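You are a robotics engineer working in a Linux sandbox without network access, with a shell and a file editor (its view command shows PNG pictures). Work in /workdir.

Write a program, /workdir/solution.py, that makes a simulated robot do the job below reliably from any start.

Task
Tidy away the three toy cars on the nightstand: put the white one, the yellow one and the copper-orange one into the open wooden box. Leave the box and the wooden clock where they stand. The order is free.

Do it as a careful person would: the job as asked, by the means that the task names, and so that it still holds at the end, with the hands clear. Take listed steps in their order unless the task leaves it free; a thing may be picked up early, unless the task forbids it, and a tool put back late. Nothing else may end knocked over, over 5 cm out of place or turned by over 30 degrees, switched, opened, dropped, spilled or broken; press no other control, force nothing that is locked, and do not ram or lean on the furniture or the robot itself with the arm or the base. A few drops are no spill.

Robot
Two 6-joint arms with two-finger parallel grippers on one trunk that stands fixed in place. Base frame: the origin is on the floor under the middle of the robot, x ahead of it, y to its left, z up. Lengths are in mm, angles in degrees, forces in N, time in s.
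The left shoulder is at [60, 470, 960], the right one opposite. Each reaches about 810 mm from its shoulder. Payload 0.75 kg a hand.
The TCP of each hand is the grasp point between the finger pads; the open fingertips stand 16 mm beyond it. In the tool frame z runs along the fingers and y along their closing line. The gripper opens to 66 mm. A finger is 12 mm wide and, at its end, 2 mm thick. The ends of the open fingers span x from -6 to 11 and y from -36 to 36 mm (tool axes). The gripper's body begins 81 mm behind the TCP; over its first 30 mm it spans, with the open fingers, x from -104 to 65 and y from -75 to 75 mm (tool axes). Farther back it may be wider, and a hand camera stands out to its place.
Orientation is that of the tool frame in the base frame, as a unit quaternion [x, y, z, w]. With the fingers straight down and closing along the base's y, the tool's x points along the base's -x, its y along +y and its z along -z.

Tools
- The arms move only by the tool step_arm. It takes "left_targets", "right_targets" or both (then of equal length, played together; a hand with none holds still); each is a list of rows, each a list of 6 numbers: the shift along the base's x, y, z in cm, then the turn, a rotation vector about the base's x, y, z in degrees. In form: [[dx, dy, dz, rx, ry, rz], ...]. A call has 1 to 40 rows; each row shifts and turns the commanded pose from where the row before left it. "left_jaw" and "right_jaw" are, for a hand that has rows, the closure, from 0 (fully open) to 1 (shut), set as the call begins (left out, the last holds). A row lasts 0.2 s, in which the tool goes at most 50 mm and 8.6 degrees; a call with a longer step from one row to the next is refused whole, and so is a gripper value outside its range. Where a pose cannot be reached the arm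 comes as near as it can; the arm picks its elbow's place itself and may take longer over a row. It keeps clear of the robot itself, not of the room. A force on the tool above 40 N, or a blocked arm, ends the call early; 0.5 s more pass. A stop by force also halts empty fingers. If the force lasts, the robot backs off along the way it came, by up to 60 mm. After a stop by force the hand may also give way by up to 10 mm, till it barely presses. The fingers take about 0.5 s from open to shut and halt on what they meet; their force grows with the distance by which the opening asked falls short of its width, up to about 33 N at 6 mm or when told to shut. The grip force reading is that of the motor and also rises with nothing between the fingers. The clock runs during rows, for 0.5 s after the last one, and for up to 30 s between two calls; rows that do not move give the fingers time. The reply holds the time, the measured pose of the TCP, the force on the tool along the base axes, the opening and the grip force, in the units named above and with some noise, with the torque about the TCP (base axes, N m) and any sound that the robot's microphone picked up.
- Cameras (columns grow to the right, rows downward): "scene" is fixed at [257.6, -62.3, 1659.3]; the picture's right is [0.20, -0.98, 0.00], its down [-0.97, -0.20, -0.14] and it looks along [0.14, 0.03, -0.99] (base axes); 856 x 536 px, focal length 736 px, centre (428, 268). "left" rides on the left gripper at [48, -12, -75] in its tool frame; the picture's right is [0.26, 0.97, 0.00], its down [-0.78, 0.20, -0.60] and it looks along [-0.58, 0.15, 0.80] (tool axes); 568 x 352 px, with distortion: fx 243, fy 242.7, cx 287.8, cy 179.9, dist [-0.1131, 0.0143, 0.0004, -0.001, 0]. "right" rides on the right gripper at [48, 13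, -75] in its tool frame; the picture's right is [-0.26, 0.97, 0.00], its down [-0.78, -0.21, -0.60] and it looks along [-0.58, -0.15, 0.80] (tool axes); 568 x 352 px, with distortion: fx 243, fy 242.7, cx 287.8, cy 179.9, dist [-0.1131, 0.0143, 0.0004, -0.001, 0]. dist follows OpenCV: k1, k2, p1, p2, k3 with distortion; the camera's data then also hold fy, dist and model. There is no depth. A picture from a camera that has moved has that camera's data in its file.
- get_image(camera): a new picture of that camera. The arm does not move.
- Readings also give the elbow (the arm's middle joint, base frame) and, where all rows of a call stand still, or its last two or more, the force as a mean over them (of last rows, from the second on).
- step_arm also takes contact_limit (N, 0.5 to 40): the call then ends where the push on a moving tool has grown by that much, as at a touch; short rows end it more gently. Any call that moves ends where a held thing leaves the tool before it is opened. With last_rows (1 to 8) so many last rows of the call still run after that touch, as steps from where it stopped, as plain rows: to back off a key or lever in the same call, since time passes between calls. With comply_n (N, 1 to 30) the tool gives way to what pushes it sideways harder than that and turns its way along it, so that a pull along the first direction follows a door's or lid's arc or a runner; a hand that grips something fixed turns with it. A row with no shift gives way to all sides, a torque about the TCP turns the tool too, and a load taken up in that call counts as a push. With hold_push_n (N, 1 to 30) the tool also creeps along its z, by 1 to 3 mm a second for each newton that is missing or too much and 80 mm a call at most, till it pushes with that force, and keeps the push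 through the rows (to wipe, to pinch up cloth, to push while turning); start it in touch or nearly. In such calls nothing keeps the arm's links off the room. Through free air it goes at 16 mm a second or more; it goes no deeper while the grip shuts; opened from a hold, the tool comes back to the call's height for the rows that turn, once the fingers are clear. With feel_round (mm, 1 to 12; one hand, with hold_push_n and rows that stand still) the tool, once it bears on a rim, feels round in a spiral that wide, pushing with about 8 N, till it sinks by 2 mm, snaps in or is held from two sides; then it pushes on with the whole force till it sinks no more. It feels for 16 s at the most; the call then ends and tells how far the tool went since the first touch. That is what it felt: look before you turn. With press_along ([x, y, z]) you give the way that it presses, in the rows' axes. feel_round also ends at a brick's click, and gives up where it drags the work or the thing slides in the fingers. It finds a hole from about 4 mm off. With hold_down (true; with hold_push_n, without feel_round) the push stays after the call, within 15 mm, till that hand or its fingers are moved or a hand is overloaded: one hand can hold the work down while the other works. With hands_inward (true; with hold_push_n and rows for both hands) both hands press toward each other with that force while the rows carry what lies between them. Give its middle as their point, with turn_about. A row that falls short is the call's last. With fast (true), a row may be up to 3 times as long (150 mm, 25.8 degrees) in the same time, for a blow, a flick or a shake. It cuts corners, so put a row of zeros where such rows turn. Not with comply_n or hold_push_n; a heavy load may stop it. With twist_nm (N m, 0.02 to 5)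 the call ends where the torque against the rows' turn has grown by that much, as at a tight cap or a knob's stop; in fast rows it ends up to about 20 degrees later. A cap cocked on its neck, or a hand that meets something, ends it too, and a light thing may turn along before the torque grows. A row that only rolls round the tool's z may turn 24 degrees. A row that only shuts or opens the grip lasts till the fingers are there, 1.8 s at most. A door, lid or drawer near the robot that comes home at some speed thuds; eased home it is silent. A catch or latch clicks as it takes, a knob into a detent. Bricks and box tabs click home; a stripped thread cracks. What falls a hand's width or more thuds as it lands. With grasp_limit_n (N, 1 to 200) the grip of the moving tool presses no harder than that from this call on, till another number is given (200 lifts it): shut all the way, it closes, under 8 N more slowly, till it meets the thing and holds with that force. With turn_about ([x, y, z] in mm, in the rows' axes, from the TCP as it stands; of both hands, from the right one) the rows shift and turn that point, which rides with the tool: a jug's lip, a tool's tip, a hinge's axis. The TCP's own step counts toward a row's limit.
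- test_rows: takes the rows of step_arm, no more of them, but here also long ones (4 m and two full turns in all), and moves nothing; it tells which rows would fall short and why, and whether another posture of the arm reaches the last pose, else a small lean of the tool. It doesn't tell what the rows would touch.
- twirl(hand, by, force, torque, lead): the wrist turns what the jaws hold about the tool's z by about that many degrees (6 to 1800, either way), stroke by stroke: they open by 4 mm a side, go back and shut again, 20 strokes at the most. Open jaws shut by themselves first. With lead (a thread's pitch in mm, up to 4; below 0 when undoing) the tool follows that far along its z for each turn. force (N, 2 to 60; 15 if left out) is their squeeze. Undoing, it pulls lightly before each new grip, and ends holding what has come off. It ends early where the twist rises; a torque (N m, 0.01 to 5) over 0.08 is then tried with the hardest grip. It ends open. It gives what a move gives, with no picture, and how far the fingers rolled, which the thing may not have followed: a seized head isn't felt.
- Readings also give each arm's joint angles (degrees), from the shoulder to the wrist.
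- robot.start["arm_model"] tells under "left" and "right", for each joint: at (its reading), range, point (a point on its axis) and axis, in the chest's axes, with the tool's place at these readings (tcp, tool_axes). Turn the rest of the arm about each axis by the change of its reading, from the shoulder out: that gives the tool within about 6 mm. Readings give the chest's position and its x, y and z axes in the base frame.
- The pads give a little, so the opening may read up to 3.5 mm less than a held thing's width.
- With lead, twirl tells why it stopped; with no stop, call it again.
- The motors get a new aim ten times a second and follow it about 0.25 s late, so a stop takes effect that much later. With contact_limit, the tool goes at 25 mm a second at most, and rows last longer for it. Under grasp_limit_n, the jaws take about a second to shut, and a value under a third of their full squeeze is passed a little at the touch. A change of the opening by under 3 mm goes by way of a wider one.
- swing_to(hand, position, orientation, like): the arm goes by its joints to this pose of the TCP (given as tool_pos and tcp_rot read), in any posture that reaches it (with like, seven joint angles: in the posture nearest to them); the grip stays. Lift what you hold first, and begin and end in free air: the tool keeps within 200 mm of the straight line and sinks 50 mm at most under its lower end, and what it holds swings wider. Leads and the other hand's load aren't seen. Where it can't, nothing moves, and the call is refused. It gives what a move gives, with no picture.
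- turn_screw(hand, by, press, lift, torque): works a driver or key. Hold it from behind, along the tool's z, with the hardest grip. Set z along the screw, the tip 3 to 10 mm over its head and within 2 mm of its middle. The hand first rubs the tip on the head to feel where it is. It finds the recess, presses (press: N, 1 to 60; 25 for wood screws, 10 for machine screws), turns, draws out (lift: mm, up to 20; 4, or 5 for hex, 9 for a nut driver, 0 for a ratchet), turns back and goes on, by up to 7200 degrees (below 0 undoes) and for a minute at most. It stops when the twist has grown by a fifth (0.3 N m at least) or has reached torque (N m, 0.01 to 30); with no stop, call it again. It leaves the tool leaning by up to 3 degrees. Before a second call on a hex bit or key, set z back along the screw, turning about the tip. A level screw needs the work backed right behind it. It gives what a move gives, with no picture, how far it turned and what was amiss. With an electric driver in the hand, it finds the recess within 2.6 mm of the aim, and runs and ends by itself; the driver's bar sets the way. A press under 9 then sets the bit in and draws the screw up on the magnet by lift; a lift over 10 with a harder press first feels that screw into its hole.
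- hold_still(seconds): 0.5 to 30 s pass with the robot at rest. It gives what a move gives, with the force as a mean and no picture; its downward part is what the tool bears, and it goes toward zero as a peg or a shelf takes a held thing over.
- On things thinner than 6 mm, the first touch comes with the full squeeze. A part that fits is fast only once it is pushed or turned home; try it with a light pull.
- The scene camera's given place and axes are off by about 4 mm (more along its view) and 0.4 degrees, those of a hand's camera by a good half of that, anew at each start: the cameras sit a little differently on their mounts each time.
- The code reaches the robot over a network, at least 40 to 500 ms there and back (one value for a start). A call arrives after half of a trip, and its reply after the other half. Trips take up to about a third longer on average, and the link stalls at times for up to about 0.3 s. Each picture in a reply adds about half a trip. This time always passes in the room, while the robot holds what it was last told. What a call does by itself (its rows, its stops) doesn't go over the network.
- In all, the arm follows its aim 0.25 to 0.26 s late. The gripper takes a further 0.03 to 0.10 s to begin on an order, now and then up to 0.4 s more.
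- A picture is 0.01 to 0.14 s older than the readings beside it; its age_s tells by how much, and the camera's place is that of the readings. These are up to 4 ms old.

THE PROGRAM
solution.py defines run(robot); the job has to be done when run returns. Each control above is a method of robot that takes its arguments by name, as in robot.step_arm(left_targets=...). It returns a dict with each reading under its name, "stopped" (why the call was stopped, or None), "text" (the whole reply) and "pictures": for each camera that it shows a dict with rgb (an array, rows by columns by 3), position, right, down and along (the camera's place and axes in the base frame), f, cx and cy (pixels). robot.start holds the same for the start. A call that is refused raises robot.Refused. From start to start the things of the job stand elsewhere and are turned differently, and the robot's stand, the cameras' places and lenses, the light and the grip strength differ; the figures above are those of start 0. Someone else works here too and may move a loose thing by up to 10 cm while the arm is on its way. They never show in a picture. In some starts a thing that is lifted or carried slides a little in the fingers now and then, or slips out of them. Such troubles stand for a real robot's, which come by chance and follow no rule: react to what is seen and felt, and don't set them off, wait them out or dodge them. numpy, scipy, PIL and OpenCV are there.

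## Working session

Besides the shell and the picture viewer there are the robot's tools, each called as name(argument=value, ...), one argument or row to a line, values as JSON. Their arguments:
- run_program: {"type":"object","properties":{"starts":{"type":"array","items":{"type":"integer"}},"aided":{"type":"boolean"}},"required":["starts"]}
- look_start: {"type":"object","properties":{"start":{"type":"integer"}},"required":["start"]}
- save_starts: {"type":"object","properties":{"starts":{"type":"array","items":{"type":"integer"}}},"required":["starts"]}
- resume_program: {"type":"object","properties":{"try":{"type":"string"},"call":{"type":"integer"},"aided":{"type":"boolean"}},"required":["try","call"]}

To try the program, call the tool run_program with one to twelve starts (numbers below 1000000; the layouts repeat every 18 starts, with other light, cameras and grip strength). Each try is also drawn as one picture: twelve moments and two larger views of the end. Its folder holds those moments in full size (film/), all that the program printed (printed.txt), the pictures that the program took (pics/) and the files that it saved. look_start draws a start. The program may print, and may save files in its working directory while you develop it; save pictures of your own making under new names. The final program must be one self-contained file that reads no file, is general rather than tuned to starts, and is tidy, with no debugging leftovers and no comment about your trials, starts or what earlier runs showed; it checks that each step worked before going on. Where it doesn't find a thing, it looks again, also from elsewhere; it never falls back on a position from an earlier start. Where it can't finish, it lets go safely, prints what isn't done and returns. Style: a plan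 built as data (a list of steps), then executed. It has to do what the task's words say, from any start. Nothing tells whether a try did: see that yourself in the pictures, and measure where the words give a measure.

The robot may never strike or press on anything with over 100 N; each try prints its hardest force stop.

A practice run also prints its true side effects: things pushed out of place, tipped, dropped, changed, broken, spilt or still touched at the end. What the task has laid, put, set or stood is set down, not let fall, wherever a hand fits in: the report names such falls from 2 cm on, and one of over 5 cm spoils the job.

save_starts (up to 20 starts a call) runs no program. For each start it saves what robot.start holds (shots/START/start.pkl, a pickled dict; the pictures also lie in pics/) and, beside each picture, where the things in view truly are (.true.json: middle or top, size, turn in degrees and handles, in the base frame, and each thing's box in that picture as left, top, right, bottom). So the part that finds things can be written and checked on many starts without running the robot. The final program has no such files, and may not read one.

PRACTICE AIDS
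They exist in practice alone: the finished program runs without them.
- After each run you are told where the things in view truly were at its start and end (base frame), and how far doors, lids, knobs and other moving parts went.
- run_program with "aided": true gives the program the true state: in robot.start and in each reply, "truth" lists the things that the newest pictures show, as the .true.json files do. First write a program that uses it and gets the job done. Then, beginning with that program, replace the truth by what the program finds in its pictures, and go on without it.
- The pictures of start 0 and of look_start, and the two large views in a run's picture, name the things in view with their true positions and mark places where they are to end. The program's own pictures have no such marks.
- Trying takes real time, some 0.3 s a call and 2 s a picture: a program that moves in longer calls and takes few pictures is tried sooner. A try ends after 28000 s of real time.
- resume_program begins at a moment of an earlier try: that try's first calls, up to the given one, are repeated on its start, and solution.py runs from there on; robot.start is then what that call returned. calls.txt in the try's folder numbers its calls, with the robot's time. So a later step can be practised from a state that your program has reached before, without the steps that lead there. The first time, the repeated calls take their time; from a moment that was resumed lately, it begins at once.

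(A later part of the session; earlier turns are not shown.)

```bash
cd /workdir; wc -l parts/*.py; cat parts/p6.py
```

```text
  156 parts/p1.py
  113 parts/p2.py
  140 parts/p3.py
  347 parts/p4.py
  307 parts/p5.py
  595 parts/p6.py
 1658 total
# ---------------------------------------------------------------- moving a hand

TOUCH_STEP = 3.0
FRICTION_PLAY = 0.1                          # degrees within which a joint's friction turns round
THINNEST_HOLD = 12.0                         # the least gap of fingers that hold a car
USUAL_OFFSETS = np.array([0.7, 0.4, 0.4, 2.0, 1.5, 2.0])     # of the joints from their readings
USUAL_DRIFT, USUAL_MISS = 9.0, 2.0           # of all that the scene camera shows, and of one edge


class Hitch(Exception):
    """A step did not work."""


def turns_between(poses):
    """The rotation vector from each pose to the next."""
    return Rotation.from_matrix(poses[1:, :3, :3] @ np.swapaxes(poses[:-1, :3, :3], 1, 2)).as_rotvec(degrees=True)


class Hand:
    """Moves one arm along postures, and knows what it holds."""

    def __init__(self, robot, name):
        self.robot, self.name, self.arm = robot, name, Arm(name, robot.start)
        self.offsets = np.zeros(6)           # by how much the joints truly differ from their readings
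        self.read(robot.start)
        self.aim = self.joints               # the posture that the last command was meant to give
        self.drag = np.zeros(6)              # from -1 to 1: the way in which each joint last moved
        self.car = self.load = None          # the name of a held car, and its pose in the tool's axes
        self.way_back = None                 # the move that puts a held car back where it was taken
        self.goal = self.refuge = None       # poses of the tool: the one it is after, and one to draw back to
        self.failures = []                   # postures of the goals that it has given up
        self.own_view = View(robot.start["pictures"][name])      # its camera in the tool's axes
        self.own_view.pose = inverse(self.tool) @ self.own_view.pose
        cover_fingers(self.own_view, np.eye(4), OPEN)

    def locate(self, read_tool):
        self.joints = self.arm.joints(shift(*self.arm.drift) @ read_tool) + self.offsets

    def read(self, reply):
        tool = shift(*reply[f"{self.name}_tool_pos"])
        tool[:3, :3] = Rotation.from_quat(reply[f"{self.name}_tcp_rot"]).as_matrix()
        self.locate(tool)
        self.gap, self.push = reply[f"{self.name}_finger_gap"], reply[f"{self.name}_force"][2]

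    def correct(self, offsets, drift):
        self.aim, self.joints = self.aim + offsets - self.offsets, self.joints + offsets - self.offsets
        self.offsets, self.arm.drift = offsets, drift

    @property
    def tool(self):
        return self.arm.tool(self.joints)

    def play(self, postures, gap=None, drag=None):
        """One call through these postures; the drag follows from their steps unless it is given."""
        postures, drags = np.array([self.aim, *postures]), [self.drag]
        for step in np.diff(postures, axis=0):
            drags.append(np.clip(drags[-1] + step / FRICTION_PLAY, -1, 1) if drag is None else drag)
        poses = self.arm.command(postures - self.offsets, np.array(drags))
        rows = np.hstack([np.diff(poses[:, :3, 3], axis=0) / 10, turns_between(poses)])
        pieces = 1 + np.maximum(length(rows[:, :3]) / 4.5, length(rows[:, 3:]) / 8).astype(int)
        rows = np.repeat(rows / pieces[:, None], pieces, 0)
        jaw = {} if gap is None else {f"{self.name}_jaw": 1 - gap / OPEN}
        reply = self.robot.step_arm(**{f"{self.name}_targets": rows.tolist()}, **jaw)
        self.read(reply)
        self.aim, self.drag = postures[-1], drags[-1]
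        if reply["stopped"]:
            self.aim, self.drag = self.joints, np.zeros(6)
            self.read(self.robot.hold_still(seconds=0.8))
        if self.car and self.gap < THINNEST_HOLD:
            car, self.car, self.load = self.car, None, None
            raise Hitch(f"the {car} car slipped out of the fingers")
        if reply["stopped"]:
            raise Hitch(f"the {self.name} arm was stopped: {reply['stopped']}")

    def set_gap(self, gap):
        self.play([self.aim] * 4, gap)

    def follow(self, path, pace=8.0):
        """Go along a path at so many mm a row, and correct the course after each call."""
        tools = self.arm.tool(path)
        ways = np.maximum(length(np.diff(path, axis=0) * MM_PER_DEGREE), apart(tools[1:], tools[:-1]))
        clock = np.cumsum([0, *np.maximum(ways / pace, length(turns_between(tools)) / 6)])
        ticks = np.linspace(0, clock[-1], int(clock[-1]) + 2)[1:]
        postures = np.column_stack([np.interp(ticks, clock, joint) for joint in path.T])
        for some in np.array_split(postures, 1 + len(postures) // 13):
            self.play([*some, some[-1]])
            self.aim = self.joints
            if apart(self.tool, self.arm.tool(some[-1])) > 35:
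                raise Hitch(f"the {self.name} arm does not follow its path")

    def settle(self, tool, tolerance=1.5):
        """Go straight to a pose nearby, and correct until the readings agree with it."""
        goal = self.arm.joints(tool)
        if joint_room(goal) < -2:
            raise Hitch(f"the {self.name} arm does not reach there")
        for _ in range(3):
            if apart(self.tool, tool) > tolerance or length(turns_between(np.array([self.tool, tool]))) > tolerance:
                self.follow(np.linspace(self.aim, goal, 8))
        if apart(self.tool, tool) > tolerance + 5:
            raise Hitch(f"something holds the {self.name} hand back")

    def rise(self):
        self.settle(shift(0, 0, 20) @ self.tool, 5.0)

    def touch(self, farthest, nearest=0.0):
        """Creep straight down until the hand stops following, and ease it off; tells whether it touched.

        Before it has gone as far as nearest, a light brush does not stop it.
        """
        start, gone, pushes = self.arm.tool(self.aim), [0.0], [self.push]
        for way in np.arange(TOUCH_STEP, farthest + 2 * TOUCH_STEP, TOUCH_STEP):
            self.play([self.arm.joints(shift(0, 0, -way) @ start)])
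            gone.append((start - self.tool)[2, 3])
            stalled = len(gone) > 2 and gone[-1] - gone[-3] < 0.9 * TOUCH_STEP and gone[-1] > nearest - TOUCH_STEP
            pressing = gone[-1] - gone[-2] < TOUCH_STEP / 2 and self.push > max(np.median(pushes), 7) + 7
            pushes.append(self.push)
            if stalled or pressing:
                self.ease_off()
                return True
        self.aim = self.joints
        return False

    def ease_off(self):
        """Pull against the joints' friction, harder and harder, until the hand just comes off the ground."""
        ground, goal = self.tool[2, 3], self.arm.joints(shift(0, 0, 1) @ self.tool)
        drag = np.clip(2 * (goal - self.joints) / FRICTION_PLAY, -1, 1)
        lead = (self.arm.command(goal, drag) - self.arm.command(goal, 0 * drag))[2, 3]
        for part in np.arange(0.2, 2.2, 1.5 / max(lead, 4)):
            self.play([goal], drag=part * drag)
            if self.tool[2, 3] > ground + 0.5:
                break
        self.aim, self.drag = self.joints, min(part, 1) * drag


@dataclass
class Sighting:
    """Strokes (k x 2 x 3) of a thing, as a hand's camera and as the scene camera showed them."""
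    hand: Hand
    reading: np.ndarray                      # the joint angles as they were read
    seen: np.ndarray                         # in the axes of the hand's camera
    charted: np.ndarray

    def misses(self):
        """By how many mm the ends of the charted strokes miss the seen ones, with the arm as it is corrected."""
        camera = self.hand.arm.tool(self.reading + self.hand.offsets) @ self.hand.own_view.pose
        across = unit(np.cross(self.seen[:, :1], self.seen[:, 1:]))
        return (local(camera, self.charted) * across).sum(-1).ravel()


def reconcile(hands, sightings):
    """Find the joints' offsets and the scene camera's drift that best explain all sightings, and correct the hands."""
    def misses(errors):
        for hand, offsets in zip(hands, errors[2:].reshape(-1, 6)):
            hand.correct(offsets * USUAL_OFFSETS, np.append(errors[:2] * USUAL_DRIFT, 0.0))
        return np.concatenate([errors, *[sighting.misses() / USUAL_MISS for sighting in sightings]])

    misses(least_squares(misses, np.zeros(2 + 6 * len(hands)), loss="soft_l1", f_scale=1.5).x)


# ---------------------------------------------------------------- the steps

SURE_ROOM, SURE_BOX, SURE_CLOCK, SURE_RIM = 0.19, 0.17, 0.35, 0.09    # the least scores of a thing that is found
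CLEAR_CAR = 0.6                              # the least score of a car that is found against expectation
FAINT_GROUND = 0.15                          # the weight of the ground around a car whose place is known
MOVED = 36.0                                 # a car that is seen this far from its place has moved
NEAR = 24.0                                  # the last look at a car is from this far back
DOORS_GAP = 26.6                             # what the gap reads when a car is held squarely by its doors
CABIN_GAP = 19.0                             # below this gap, a car may hang by its cabin


class Job:
    """What the robot knows, and the steps that plans are made of. A step that fails raises Hitch."""

    def __init__(self, robot):
        self.robot = robot
        self.hands = {name: Hand(robot, name) for name in ("left", "right")}
        self.world, self.room_known = None, False
        self.charted = {}                    # the poses of the box and the cars at the last look from above
        self.sightings = []
        self.wood = {}                       # for each camera, the colour that the nightstand has in it
        self.done = set()                    # the cars that have been seen in the box
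        self.missing = set()                 # the things that the last look did not show
        self.unseen = None                   # points of the nightstand, and for each the need to see it
        self.mirages = []                    # names and poses of cars that were not there at a closer look
        self.doubted_grips = []              # the names of the cars that were let go for a poor grip
        self.doubted_box = None              # a pose of the box that a close look did not bear out

    # -- helpers

    def space(self, hand, without=None):
        other, = (other for other in self.hands.values() if other is not hand)
        return Space(self.world, hand.arm, other.arm.bulk(other.joints), without or hand.car, hand.failures)

    def spaces(self, without=None):
        return {name: self.space(hand, without) for name, hand in self.hands.items()}

    def cars_to_come(self):
        """How many cars will need room in the box after the next one."""
        return len(PAINTS) - len(self.world.boxed_cars()) - 1

    def travel(self, hand, tool, without=None, landing=False, insist=False):
        """Plan a route to a pose of the tool and follow it, the slower the tighter it is."""
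        space = self.space(hand, without)
        path, clear = space.route(hand.aim, hand.arm.joints(tool), hand.gap, hand.load, landing)
        if not clear and not insist:
            raise Hitch(f"the {hand.name} arm has no clear way")
        hand.follow(path, 8 + 26 / (1 + space.risk(path[1:], hand.gap, hand.load, landing) / 0.03))

    def view(self, camera):
        """A new picture, with the arms and the pendant masked."""
        view = View(self.robot.get_image(camera=camera)["pictures"][camera])
        if camera in self.hands:
            hand = self.hands[camera]
            hand.locate(view.pose @ inverse(hand.own_view.pose))
            view.pose = hand.tool @ hand.own_view.pose
            cover_fingers(view, hand.tool, hand.gap)
        for hand in self.hands.values():
            if hand.name != camera:
                view.cover_balls(*hand.arm.balls(hand.joints, hand.gap))
        if self.room_known:
            if camera == "scene":
                cover_lamp(view, self.world.lamp)
            view.wood = self.wood[camera] = wood_colour(view, self.world, self.wood.get(camera))
        return view

    def calibrate(self, hand, view, name, pose, strokes):
        """Correct the arms and the view by a charted thing that the view shows; returns the thing's corrected pose."""
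        seen = inverse(view.pose) @ pose
        if name in self.charted:
            charted = facing(self.charted[name], pose)
            self.sightings.append(Sighting(hand, hand.joints - hand.offsets, place(seen, strokes), place(charted, strokes)))
            reconcile(self.hands.values(), self.sightings)
            view.pose = hand.tool @ hand.own_view.pose
        return view.pose @ seen

    def note_car(self, name, pose, roll):
        self.world.cars[name], self.world.rolls[name] = pose, roll
        self.done = self.done | {name} if self.world.in_box(pose[:3, 3]) else self.done - {name}

    def spot(self, view, things):
        """Search a picture for these things and note those that it shows; returns the others."""
        world, missing = self.world, set(things)
        if "box" in things:
            pose, score = find_box(view, world)
            if score > SURE_BOX:
                world.move_box(pose)
                missing.remove("box")
        if "clock" in things:
            pose, score = find_clock(view, world)
            if score > SURE_CLOCK:
                world.clock = pose
                missing.remove("clock")
        names = [name for name in PAINTS if name in things]
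        for name, (pose, roll, score) in seek_cars(view, world, names, world.stand, STAND, self.done).items():
            unlikely = name in self.done and apart(pose, world.cars[name]) > 20
            unlikely |= any(other == name and apart(pose, mirage) < 25 for other, mirage in self.mirages)
            if score > CLEAR_CAR or not unlikely:
                self.note_car(name, pose, roll)
                missing.remove(name)
        return missing

    def sight(self, hand, name):
        """Note a car as the hand's camera shows it near where it should be."""
        world, view = self.world, self.view(hand.name)
        expected, roll = world.cars[name], world.rolls[name]
        fit = seek_cars(view, world, [name], expected, (MOVED + 6, MOVED + 6)).get(name)
        if fit is None:
            pose, score = settle_car(view, world, name, expected, roll, [7, 7, 0, 5], (2.5, 1.2), FAINT_GROUND)
            fit = pose, roll, score
        pose, roll, score = fit
        if score < SURE_CAR or apart(pose, expected) > MOVED:
            self.mirages += [] if name in world.boxed_cars() else [(name, expected)]
            raise Hitch(f"the {name} car is not where it should be")
        pose, _ = settle_car(view, world, name, pose, roll, [2, 2, 4, 1.5], [0.7], 0.5)
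        pose = self.calibrate(hand, view, name, pose, strokes_along(rectangle(CAR[[1, 1]], 0), 100))
        self.note_car(name, standing(*pose[:3, 3], yaw_of(pose)), roll)
< truncated lines 284-291 >
..., 0.8), FAINT_GROUND) for guess in guesses])
        if score > SURE_CAR:
            hand.load = inverse(hand.tool) @ pose
        view.cover(place(hand.tool @ hand.load, combinations(*[(-half - 2, half + 2) for half in CAR])))
        return score > SURE_CAR

    def sight_box(self, hand, view):
        """See from close by where the box and the cars in it are."""
        world = self.world
        strokes = shown_strokes(view, world.box, BOX_STROKES)
        pose = settle_box(view, world.box, loose=True) if len(strokes) >= 40 else None
        if pose is not None and rim_score(view, pose) > SURE_RIM:
            self.calibrate(hand, view, "box", pose, strokes[::len(strokes) // 10])
            world.move_box(settle_box(view, world.box, loose=False))
        elif self.doubted_box is None or apart(world.box, self.doubted_box) > 20:
            self.doubted_box = world.box
            raise Hitch("the box is not where it should be")
        for name in world.boxed_cars():
            pose, score = settle_car(view, world, name, world.cars[name], world.rolls[name], [4, 4, 0, 4], (2.0, 1.0))
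            if score > CLEAR_CAR:
                world.cars[name] = pose

    # -- looking

    def find_room(self):
        self.room_known = False
        self.world, score = find_room(self.view("scene"))
        self.room_known = score > SURE_ROOM

    def park(self, hand):
        """Draw an arm in beside its shoulder, where it hides little of the nightstand."""
        outward = np.sign(hand.arm.shoulder[1])
        postures = combinations(outward * np.arange(-20, 41, 10), (-15, -30), [125], [0], [75], (-90, 0, 90))
        middles, radii = hand.arm.balls(postures, OPEN)
        eye = np.array(self.robot.start["pictures"]["scene"]["position"])
        shadows = eye + (middles - eye) * ((eye[2] - TOP) / (eye[2] - middles[..., 2:]))
        hiding = expit((2 * radii - block_distance(local(self.world.stand, shadows), STAND)) / 15).mean(1)
        ways = length((postures - hand.aim) * MM_PER_DEGREE)
        best = np.argmin(5 * self.space(hand).risk(postures, OPEN) + hiding + 2e-5 * ways)
        if ways[best] > 40:
            self.travel(hand, hand.arm.tool(postures[best]), insist=True)
        hand.goal = hand.refuge = None

    def look(self):
        """Find what the scene camera shows, and note where it cannot see."""
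        if not self.room_known:
            self.find_room()
        if not self.room_known:
            raise Hitch("the nightstand is not to be seen")
        world, view = self.world, self.view("scene")
        missing = self.spot(view, {"box", "clock", *PAINTS})
        self.charted = {name: pose for name, pose in {"box": world.box, **world.cars}.items() if name not in missing}
        self.missing = missing - self.done - (set() if world.clock is None else {"clock"})
        points = world.parked(world.on_stand(20, -10), 0)[:, :3, 3]
        shown = view.read(blurred(view.clear, 12 * view.scale(points[0])), view.pixels(points))
        need = 1.1 - shown * world.shows(view.eye, points)
        for name in self.missing & set(world.cars):
            need += 3 * (length(points - world.cars[name][:3, 3]) < 60)
            if name not in world.boxed_cars():
                del world.cars[name]
        self.unseen = points, need

    def peek(self, hand, tool):
        """Search for the missing things with a hand's camera."""
        hand.set_gap(OPEN)
        self.travel(hand, tool)
        self.missing = self.spot(self.view(hand.name), self.missing)

    # -- taking a car

    def reach(self, hand, move):
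        hand.goal = move.grip
        hand.set_gap(PICK_GAP)
        self.travel(hand, move.grip @ shift(0, 0, -STANDOFF))
        hand.refuge = hand.tool

    def choose_grip(self, hand, move):
        """Look at the car, and choose the grip anew for where it is seen."""
        pose = self.sight(hand, move.car)
        tools, costs = grips(self.space(hand, move.car), pose)
        costs += pitch_cost(TILTS - move.rest.tilts)[:, None]
        costs += 0.003 * length((hand.arm.joints(tools) - hand.arm.joints(move.grip)) * MM_PER_DEGREE)
        best = np.unravel_index(costs.argmin(), costs.shape)
        if costs[best] > min(move.cost + 0.8, TOO_COSTLY):
            raise Hitch(f"the {hand.name} hand has no good grip on the {move.car} car")
        move.tilt, move.grip = TILTS[best[0]], tools[best]

    def close_in(self, hand, move):
        """Come near the car, and correct until the camera shows it in line with the fingers."""
        self.travel(hand, move.grip @ shift(0, 0, -NEAR), landing=True)
        for _ in range(3):
            hand.settle(move.grip @ shift(0, 0, -NEAR), 2.5)
            before = self.world.cars[move.car]
            pose = facing(self.sight(hand, move.car), before)
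            if apart(pose, before) > 12 or abs(wrap(yaw_of(pose) - yaw_of(before))) > 12:
                raise Hitch(f"the {move.car} car has moved")
            move.grip = pose @ inverse(before) @ move.grip
            if np.all(np.abs(local(move.grip, hand.tool[:3, 3])[:2]) < 5):
                return
        raise Hitch(f"the {hand.name} hand does not come to rest over the {move.car} car")

    def grip(self, hand, move):
        """Feel down for the nightstand with the car between the fingers, and shut them."""
        pose, above = self.world.cars[move.car], shift(0, 0, 13) @ move.grip
        for _ in range(2):
            hand.settle(above, 2.0)
            hand.touch(24, nearest=11)
            off_middle = (hand.tool - move.grip)[:3, 3] @ pose[:3, 0]
            if abs(off_middle) < 4.5:
                break
            above = shift(*-pose[:3, 0] * off_middle / 2) @ above
        if hand.tool[2, 3] - move.grip[2, 3] > 11:
            raise Hitch(f"the {hand.name} hand met something above the {move.car} car")
        hand.set_gap(0.0)
        if hand.gap < THINNEST_HOLD:
            raise Hitch(f"the {hand.name} hand did not get hold of the {move.car} car")
        self.charted.pop(move.car, None)
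        hand.car, hand.load = move.car, facing(load_at(move.tilt) @ shift(0, 0, -1), inverse(move.grip) @ pose)
        hand.way_back = replace(move, rest=Rests(pose, move.grip, move.grip @ shift(0, 0, -STANDOFF), move.tilt, 0.0))

    def check_grip(self, hand):
        """A car that is held by a wheel or an end would swing. If the gap is odd, look, and let go of such a car."""
        if abs(hand.gap - DOORS_GAP) < 1.6:
            return
        seen = self.sight_load(hand, self.view(hand.name), (-25, 0, 25))
        central = seen and abs(tilt_and_offset(hand.load)[1][0, 3]) < 9
        if not central and self.doubted_grips.count(hand.car) < 3:
            self.doubted_grips.append(hand.car)
            hand.car = hand.load = None
            hand.set_gap(PICK_GAP)
            raise Hitch(f"the {hand.name} hand got a poor grip on the {self.doubted_grips[-1]} car")

    def lift(self, hand):
        """Raise the car a little. If it slides in the fingers, it goes straight back down."""
        name, gap = hand.car, hand.gap
        hand.rise()
        if abs(hand.gap - gap) > 4:
            self.lower(hand)
            self.let_go(hand)
            raise Hitch(f"the {name} car slid in the fingers")

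    # -- leaving a car

    def carry(self, hand, move):
        hand.goal, hand.refuge = move.rest.tools, None
        self.travel(hand, move.rest.hovers)
        hand.refuge = hand.tool

    def check_load(self, hand):
        self.sight_load(hand, self.view(hand.name))

    def choose_place(self, hand, move):
        """Look at the held car and into the box, and choose the place anew for what is seen."""
        for _ in range(3):
            view = self.view(hand.name)
            self.sight_load(hand, view)
            self.sight_box(hand, view)
            tilt, offset = tilt_and_offset(hand.load)
            rests = box_rests(self.spaces(hand.car), self.cars_to_come(), offset)[hand.name]
            detours = length((hand.arm.joints(rests.hovers) - hand.aim) * MM_PER_DEGREE)
            costs = rests.costs_after(tilt) + 0.001 * detours
            if costs.min(initial=np.inf) > min(move.cost + 0.8, TOO_COSTLY):
                break
            move.rest = rests[costs.argmin()]
            self.carry(hand, move)
            if detours[costs.argmin()] < 150:
                return
        raise Hitch(f"the {hand.name} hand finds no good place in the box")

    def set_down(self, hand, move):
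        """Lower the car until it touches."""
        wheels = place(move.rest.tools @ hand.load, combinations((-30, 30), (-14, 14), [-CAR[2]]))
        landed = shift(0, 0, max(footing(move.rest.spots)[2] - wheels[:, 2].min(), 0)) @ move.rest.tools
        self.travel(hand, shift(0, 0, 13) @ landed, landing=True)
        hand.settle(shift(0, 0, 13) @ landed, 3.0)
        if not hand.touch(32) or hand.tool[2, 3] - landed[2, 3] > 10:
            raise Hitch(f"the {hand.car} car did not come to stand where it should")

    def lower(self, hand):
        """Lower the car straight down onto whatever is below it."""
        hand.touch(hand.tool[2, 3] - TOP)

    def let_go(self, hand):
        name, pose, hand.car, hand.load = hand.car, hand.tool @ hand.load, None, None
        self.world.cars[name] = self.world.parked(pose[:3, 3], yaw_of(pose))
        hand.set_gap(max(RELEASE_GAP, hand.gap + 10))
        hand.rise()
        if hand.refuge is not None:
            self.travel(hand, hand.refuge, name, landing=True, insist=True)

    def confirm(self, hand, move):
        """See that the car stands where it was set down; if that is out of view, the next look has to show it."""
        if hand.own_view.sees(local(hand.tool, place(self.world.cars[move.car], CAR_BALLS[:, :3]))).all():
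            self.sight(hand, move.car)

    def draw_back(self, hand):
        """After trouble: give up the hand's goal, and go back to where it last had room."""
        goal, refuge, hand.goal, hand.refuge = hand.goal, hand.refuge, None, None
        if goal is not None:
            hand.failures.append(hand.arm.joints(goal))
        if refuge is not None:
            if not hand.car:
                hand.set_gap(max(hand.gap, RELEASE_GAP))
            self.travel(hand, refuge, landing=True, insist=True)


# ---------------------------------------------------------------- the plans

MOST_PLANS, MOST_HITCHES = 45, 14


def viewpoint(space, own_view, points, need):
    """The clear pose of the tool from which its camera shows most of what is needed, and which points it shows."""
    low, high = (-STAND[0] - 40, -STAND[1], 90, -180, -45, -20), (STAND[0], STAND[1], 260, 180, 45, 20)
    x, y, z, yaw, tilt, roll = np.random.default_rng(0).uniform(low, high, (4000, 6)).T
    tools = space.world.stand @ standing(x, y, z, yaw) @ turn(0, roll) @ turn(1, -tilt) @ FINGERS_DOWN
    inner = cv2.erode(own_view.clear, np.ones((41, 41)), borderValue=0)
    best = None, np.zeros(len(points), bool), 0.0
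    for tool in tools[space.rate([tools], OPEN) < 0.04][:400]:
        eye, seen = (tool @ own_view.pose)[:3, 3], local(tool, points)
        shown = (own_view.read(inner, own_view.pixels(seen)) > 0.5) & own_view.sees(seen)
        shown &= (length(points - eye) < 400) & (unit(eye - points)[:, 2] > 0.55)
        if shown @ need > best[-1]:
            shown &= space.world.shows(eye, points)
            best = surest([best, (tool, shown, shown @ need)])
    return best


def search_plan(job):
    """The steps of one look from elsewhere; none if no such look would show much that is new."""
    points, need = job.unseen
    hand, tool, shown, gain = surest([(hand, *viewpoint(job.space(hand), hand.own_view, points, need))
                                      for hand in job.hands.values()])
    need[shown] = 0
    return [(Job.peek, hand, tool), (Job.park, hand)] if gain > 2 else []


def choose_move(job):
    """The best next move, straight into the box or by way of a handier place; None if there is none."""
    world = job.world
    options = {(car, name): grips(job.space(hand, car), pose) for name, hand in job.hands.items()
               for car, pose in world.cars.items() if car not in world.boxed_cars()}
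    if world.box is None or not options:
        return None
    in_box = box_rests(job.spaces(), job.cars_to_come())
    moves = [best_move(options, in_box)]
    if moves[0] is None or moves[0].cost > RELAY_COST:
        moves.append(best_move(options, relay_rests(job.spaces(), in_box)))
    return min(filter(None, moves), key=lambda move: move.cost, default=None)


def move_plan(job):
    """The steps that move one car; none if no car is left that can be moved."""
    move = choose_move(job)
    if move is None:
        return []
    hand = job.hands[move.hand]
    return [(Job.reach, hand, move),
            (Job.choose_grip, hand, move),
            (Job.close_in, hand, move),
            (Job.grip, hand, move),
            (Job.check_grip, hand),
            (Job.lift, hand),
            (Job.carry, hand, move),
            (Job.choose_place, hand, move) if job.world.in_box(move.rest.spots[:3, 3]) else (Job.check_load, hand),
            (Job.set_down, hand, move),
            (Job.let_go, hand),
            (Job.confirm, hand, move),
            (Job.park, hand),
            (Job.look,)]


def recovery_plan(job, hitches_in_a_row):
    """The steps back to empty, parked hands. A held car goes back where it was taken, or failing that straight down."""
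    plan = [(Job.draw_back, hand) for hand in job.hands.values()]
    for hand in job.hands.values():
        if hand.car and hitches_in_a_row < 3:
            plan += [(Job.carry, hand, hand.way_back), (Job.check_load, hand), (Job.set_down, hand, hand.way_back)]
        elif hand.car:
            plan += [(Job.lower, hand)]
        plan += [(Job.let_go, hand)] if hand.car else []
    return plan + [(Job.park, hand) for hand in job.hands.values()] + [(Job.look,)]


def execute(job, plan):
    """Take the steps of a plan in their order; tells whether all of them worked."""
    try:
        for action, *arguments in plan:
            action(job, *arguments)
    except (Hitch, job.robot.Refused) as hitch:
        print(f"Trouble: {hitch}")
        return False
    return True


def run(robot):
    job = Job(robot)
    plan = [(Job.find_room,), *[(Job.park, hand) for hand in job.hands.values()], (Job.find_room,), (Job.look,)]
    hitches = 0
    for _ in range(MOST_PLANS):
        for hitches_in_a_row in range(1, 6):
            if execute(job, plan):
                break
            hitches += 1
            plan = recovery_plan(job, hitches_in_a_row)
        else:
            break
        plan = job.missing and search_plan(job) or move_plan(job)
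        if not plan or hitches >= MOST_HITCHES:
            break
    left = [name for name in PAINTS if name not in job.done]
    print(f"Not done: not seen in the box: the {' and the '.join(left)} car." if left else "All three cars are in the box.")
```

```bash
cd /workdir; sed -n 280,295p parts/p6.py; cat parts/p1.py parts/p2.py
```

```text
        """See how the held car sits in the fingers, and mask it; tells whether it was seen."""
        sags = (0, 14) if hand.gap < CABIN_GAP else (0,)
        guesses = [hand.tool @ hand.load @ standing(0, 0, -sag, skew) for sag, skew in product(sags, skews)]
        pose, score = surest([settle_car(view, self.world, hand.car, guess, self.world.rolls[hand.car],
                                         [7, 1, 4, 3, 10], (2.5, 1.4, 0.8), FAINT_GROUND) for guess in guesses])
        if score > SURE_CAR:
            hand.load = inverse(hand.tool) @ pose
        view.cover(place(hand.tool @ hand.load, combinations(*[(-half - 2, half + 2) for half in CAR])))
        return score > SURE_CAR

    def sight_box(self, hand, view):
        """See from close by where the box and the cars in it are."""
        world = self.world
        strokes = shown_strokes(view, world.box, BOX_STROKES)
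        pose = settle_box(view, world.box, loose=True) if len(strokes) >= 40 else None
        if pose is not None and rim_score(view, pose) > SURE_RIM:
"""Put the three toy cars on the nightstand into the wooden box.

The program looks, builds a plan for one car as a list of steps, executes it, and looks again.
Lengths are in mm, angles in degrees, poses are 4 x 4 matrices in the robot's base frame.
"""
from dataclasses import dataclass, field, replace
from functools import partial
from itertools import product

import cv2
import numpy as np
from scipy.interpolate import BSpline
from scipy.optimize import least_squares, minimize
from scipy.spatial import ConvexHull
from scipy.spatial.transform import Rotation
from scipy.special import expit

# ---------------------------------------------------------------- shapes of the things

TOP = 691.0                                  # height of the nightstand's top
STAND = np.array([190.0, 277.0])             # half its depth and width; its x points at the wall
LAMP_OVER_STAND = np.array([10.0, 49.0])     # where the pendant hangs, in the nightstand's axes
LAMP_LOOPS = 18
LAMP_WIRE = np.array([[35, 1448], [155, 1150], [96, 1009], [86, 1021], [35, 1213]], float)  # radius, z
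BOX = np.array([70.0, 112.0])                # half its width and length
BOX_WALL, BOX_FLOOR, BOX_HEIGHT = 8.0, 8.0, 66.0
CLOCK = np.array([30.0, 65.0, 100.0])        # half its depth, width and height
CAR = np.array([36.0, 14.0, 10.0])           # half its length, width and height

# Colours as (brightness, red over green, green over blue) in logarithms, less the nightstand's.
PAINTS = {"white": (0.8, -0.10, -0.07), "yellow": (0.4, 0.06, 0.82), "copper": (0.33, 0.21, 0.12)}
DARK = (-0.8, -0.07, -0.06)
BOX_WOOD = (-0.45, 0.12, 0.13)


# ---------------------------------------------------------------- geometry

UP = np.array([0.0, 0.0, 1.0])


def turn(axis, degrees):
    """Poses that turn about the x (0), y (1) or z (2) axis."""
    angle = np.radians(np.asarray(degrees, float))
    i, j = (axis + 1) % 3, (axis + 2) % 3
    pose = np.tile(np.eye(4), angle.shape + (1, 1))
    pose[..., i, i] = pose[..., j, j] = np.cos(angle)
    pose[..., j, i] = np.sin(angle)
    pose[..., i, j] = -pose[..., j, i]
    return pose


def shift(x=0.0, y=0.0, z=0.0):
    offset = np.stack(np.broadcast_arrays(x, y, z), -1)
    pose = np.tile(np.eye(4), offset.shape[:-1] + (1, 1))
    pose[..., :3, 3] = offset
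    return pose


def standing(x, y, z, yaw):
    return shift(x, y, z) @ turn(2, yaw)


def inverse(pose):
    return np.linalg.inv(pose)


def place(pose, points):
    """Points (k x 3) given in the axes of one or many poses, in the outer axes."""
    return points @ np.swapaxes(pose[..., :3, :3], -1, -2) + pose[..., None, :3, 3]


def local(pose, points):
    return ((points - pose[:3, 3]).reshape(-1, 3) @ pose[:3, :3]).reshape(np.shape(points))


def yaw_of(pose):
    return np.degrees(np.arctan2(pose[..., 1, 0], pose[..., 0, 0]))


def facing(pose, other):
    """The pose, turned half round if its x points away from the other's."""
    return pose @ turn(2, 180 * (pose[:3, 0] @ other[:3, 0] < 0))


def wrap(degrees, period=360.0):
    return (degrees + period / 2) % period - period / 2


def length(vectors):
    return np.sqrt(np.einsum("...i,...i->...", vectors, vectors))


def unit(vectors):
    return vectors / np.maximum(length(vectors), 1e-9)[..., None]


def apart(a, b):
    return length(a[..., :3, 3] - b[..., :3, 3])


def combinations(*axes):
    """Every combination of the axes' values, one column for each axis."""
    return np.stack(np.meshgrid(*axes, indexing="ij"), -1).reshape(-1, len(axes)).astype(float)


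def block_distance(points, half):
    """Signed distance from a rectangle or block that lies about the origin."""
    out = np.array([np.abs(points[..., axis]) - size for axis, size in enumerate(half)])
    return np.sqrt((np.maximum(out, 0) ** 2).sum(0)) + np.minimum(out.max(0), 0)


def maximise(score, spread, count, pull):
    """Random search that narrows round by round; score rates many parameter rows at once.

    A row that is one spread away from zero has to score higher by pull.
    """
    random = np.random.default_rng(0)
    best = np.zeros(len(spread))
    middle, cover = best, np.eye(len(spread))
    for _ in range(6):
        tries = np.vstack([best, random.multivariate_normal(middle, cover, count)])
        scores = score(tries * spread) - pull * length(tries) ** 2
        elite = tries[np.argsort(-scores)[:count // 8]]
        best, middle = elite[0], elite.mean(0)
        cover = 0.25 * cover + 0.75 * np.cov(elite.T)
    return best * spread, scores.max()


def solid(corners):
    """A convex solid as the planes of its faces."""
    return np.unique(ConvexHull(np.array(corners, float)).equations.round(6), axis=0)


def block(xs, ys, zs):
    return solid(list(product(xs, ys, zs)))


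def centred_block(half):
    return block(*[(-size, size) for size in half])


def cast(solids, origin, rays):
    """For each ray: how far it goes to the first solid, which that is (-1 for none), the normal there."""
    reach = np.full(len(rays), np.inf)
    which = np.full(len(rays), -1)
    normal = np.zeros((len(rays), 3))
    for index, planes in enumerate(solids):
        slope = rays @ planes[:, :3].T
        meet = -(planes[:, :3] @ origin + planes[:, 3]) / np.where(np.abs(slope) < 1e-9, 1e-9, slope)
        entries = np.where(slope < -1e-9, meet, -np.inf)
        enter = entries.max(1)
        hit = (enter > 0) & (enter < np.where(slope < -1e-9, np.inf, meet).min(1)) & (enter < reach)
        reach[hit], which[hit], normal[hit] = enter[hit], index, planes[entries[hit].argmax(1), :3]
    return reach, which, normal


# ---------------------------------------------------------------- the arms

UPPER_ARM = np.array([59.55, 300.0])
FOREARM, HAND = 300.0, 199.7
FINGER_TIP, OPEN = 16.0, 66.0
FINGERS_DOWN = turn(1, 180)
DESK = (shift(-60, 0, 800), np.array([250.0, 570.0, 36.0]))    # the slab that carries both arms

# Joints: waist, shoulder, elbow, forearm roll, wrist bend, wrist roll. The ranges keep a reserve,
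# and keep the wrist bent so that each pose of the tool has one posture.
JOINT_LOW = np.array([-120.0, -60.0, 14.0, -130.0, 14.0, -168.0])
JOINT_HIGH = np.array([120.0, 67.5, 150.0, 130.0, 102.0, 168.0])

# Degrees by which each joint trails its command: by friction, and for each unit of load by more
# friction and by sag. The loads follow from how far out the elbow, the wrist and the hand are.
FRICTION = np.array([0.15, 0.42, 0.30, 0.15, 0.18, 0.2])
LOAD_FRICTION = np.array([0, 0.22, 0, 0, 0, 0])
LOAD_SAG = np.array([0, 0.41, 0.17, 0, 0.27, 0])
LOAD_LEVERS = np.array([[0, 0.5, -1, 0, 0, 0], [0, 0.25, 0.5, 0, -1, 0], [0, 0.25, 0.5, 0, 1, 0]]) / 100


def finger_section(z):
    """Half width (tool x) and thickness (tool y) of a finger at this z of the tool."""
    back = FINGER_TIP - z
    return np.minimum(6 + 0.3 * back, 29), np.minimum(2 + 0.37 * back, 27)


def hand_balls(gap):
    """Balls (x, y, z, radius) in the tool's axes that fill the gripper; the fingers come first."""
    balls = []
    for side, z in product((-1, 1), (13, 4, -8, -22, -40, -60)):
        width, thick = finger_section(z)
        radius = max(thick / 2, 2.5)
        balls += [(edge * (width - radius), side * (gap + thick) / 2, z, radius) for edge in (-1, 1)]
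    balls += [(edge * x, y, -95, 18) for edge in (-1, 1) for x, y in ((9, -58), (17, -21), (17, 21), (9, 58))]
    balls += [(x, y, -87, 6) for x, y in product((-19, 19), (-69, 69))]
    balls += [(53, 13, -81, 12), (53, -13, -81, 12), (-81, 0, -104, 31), (-46, 0, -110, 18)]
    balls += [(0, 0, -128, 29), (0, 0, -165, 29)]
    return np.array(balls, float)


FINGER_BALLS = 24
FOREARM_BALLS = np.array([(0, 7, 0, 25), (0, -7, 0, 25), (-35, 13, 0, 26), (-35, -13, 0, 26), (-75, 20, 0, 26),
                          (-75, -20, 0, 26), (-125, 0, 0, 29), (-170, 0, 0, 27), (-215, 0, 0, 28),
                          (-260, 0, 0, 36), (-300, 0, 0, 48)], float)


class Arm:
    """The kinematics of one arm. Joint angles count as the right arm's do, also for the left one."""

    def __init__(self, name, start):
        self.name = name
        self.mount = np.add(start["arm_model"][name]["point"][1], start["chest position"])
        self.drift = np.zeros(3)             # where the scene camera takes the robot's origin to be

    @property
    def shoulder(self):
        return self.mount + self.drift

    def links(self, joints):
        """The poses of the forearm's end and of the tool."""
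        waist, lift, elbow, roll, bend, spin = np.moveaxis(joints, -1, 0)
        upper = standing(*self.shoulder, waist) @ turn(1, lift) @ shift(UPPER_ARM[0], 0, UPPER_ARM[1])
        forearm = upper @ turn(1, elbow - 90) @ turn(0, roll) @ shift(FOREARM)
        return forearm, forearm @ turn(1, bend) @ turn(0, spin) @ (shift(HAND) @ turn(1, 90))

    def tool(self, joints):
        return self.links(joints)[1]

    def joints(self, tool):
        """The joint angles for poses of the tool; a pose beyond reach gets a stretched elbow."""
        along = tool[..., :3, 2]
        x, y, z = np.moveaxis(tool[..., :3, 3] - HAND * along - self.shoulder, -1, 0)
        out, upper = np.hypot(x, y), np.hypot(*UPPER_ARM)
        span = np.hypot(out, z)
        opening = np.arccos(np.clip((upper ** 2 + span ** 2 - FOREARM ** 2) / (2 * upper * span), -1, 1))
        rise = np.arctan2(z, out) + opening
        waist = np.degrees(np.arctan2(y, x))
        lift = np.degrees(np.arctan2(UPPER_ARM[1], UPPER_ARM[0]) - rise)
        droop = np.degrees(np.arctan2(upper * np.sin(rise) - z, out - upper * np.cos(rise)))
        wrist = np.swapaxes(turn(2, waist) @ turn(1, droop), -1, -2) @ tool @ turn(1, -90)
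        roll = np.degrees(np.arctan2(wrist[..., 1, 0], -wrist[..., 2, 0]))
        bend = np.degrees(np.arccos(np.clip(wrist[..., 0, 0], -1, 1)))
        spin = np.degrees(np.arctan2(wrist[..., 0, 1], wrist[..., 0, 2]))
        return np.stack([waist, lift, droop + 90 - lift, roll, bend, spin], -1)

    def command(self, joints, drag):
        """The poses to ask for, so that the soft joints come to these angles; drag is the way each last moved."""
        forearm, tool = self.links(joints)
        masses = np.stack([forearm @ shift(-FOREARM), forearm, tool @ shift(0, 0, -110)], -3)[..., :3, 3]
        loads = ((masses - self.shoulder) @ turn(2, joints[..., 0])[..., :3, :1])[..., 0] @ LOAD_LEVERS
        return self.tool(joints + (FRICTION + LOAD_FRICTION * loads) * drag - LOAD_SAG * loads)

    def balls(self, joints, gap):
        """Middles and radii of the balls that fill the hand and the forearm."""
        forearm, tool = self.links(joints)
        hand = hand_balls(gap)
        middles = np.concatenate([place(tool, hand[:, :3]), place(forearm, FOREARM_BALLS[:, :3])], -2)
        return middles, np.concatenate([hand[:, 3], FOREARM_BALLS[:, 3]])

    def bulk(self, joints):
        """A few large balls that hold the hand and the forearm, for the other arm to keep clear of."""
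        forearm, tool = self.links(joints)
        middles = np.vstack([place(tool, np.array([(0, 0, -30), (-15, 0, -105)])),
                             place(forearm, combinations((-30, -150, -270), [0], [0]))])
        return middles, np.array([60.0, 98.0, 60.0, 60.0, 65.0])


def joint_room(joints):
    """How far the joints are inside their ranges."""
    return np.minimum(joints - JOINT_LOW, JOINT_HIGH - joints).min(-1)
```

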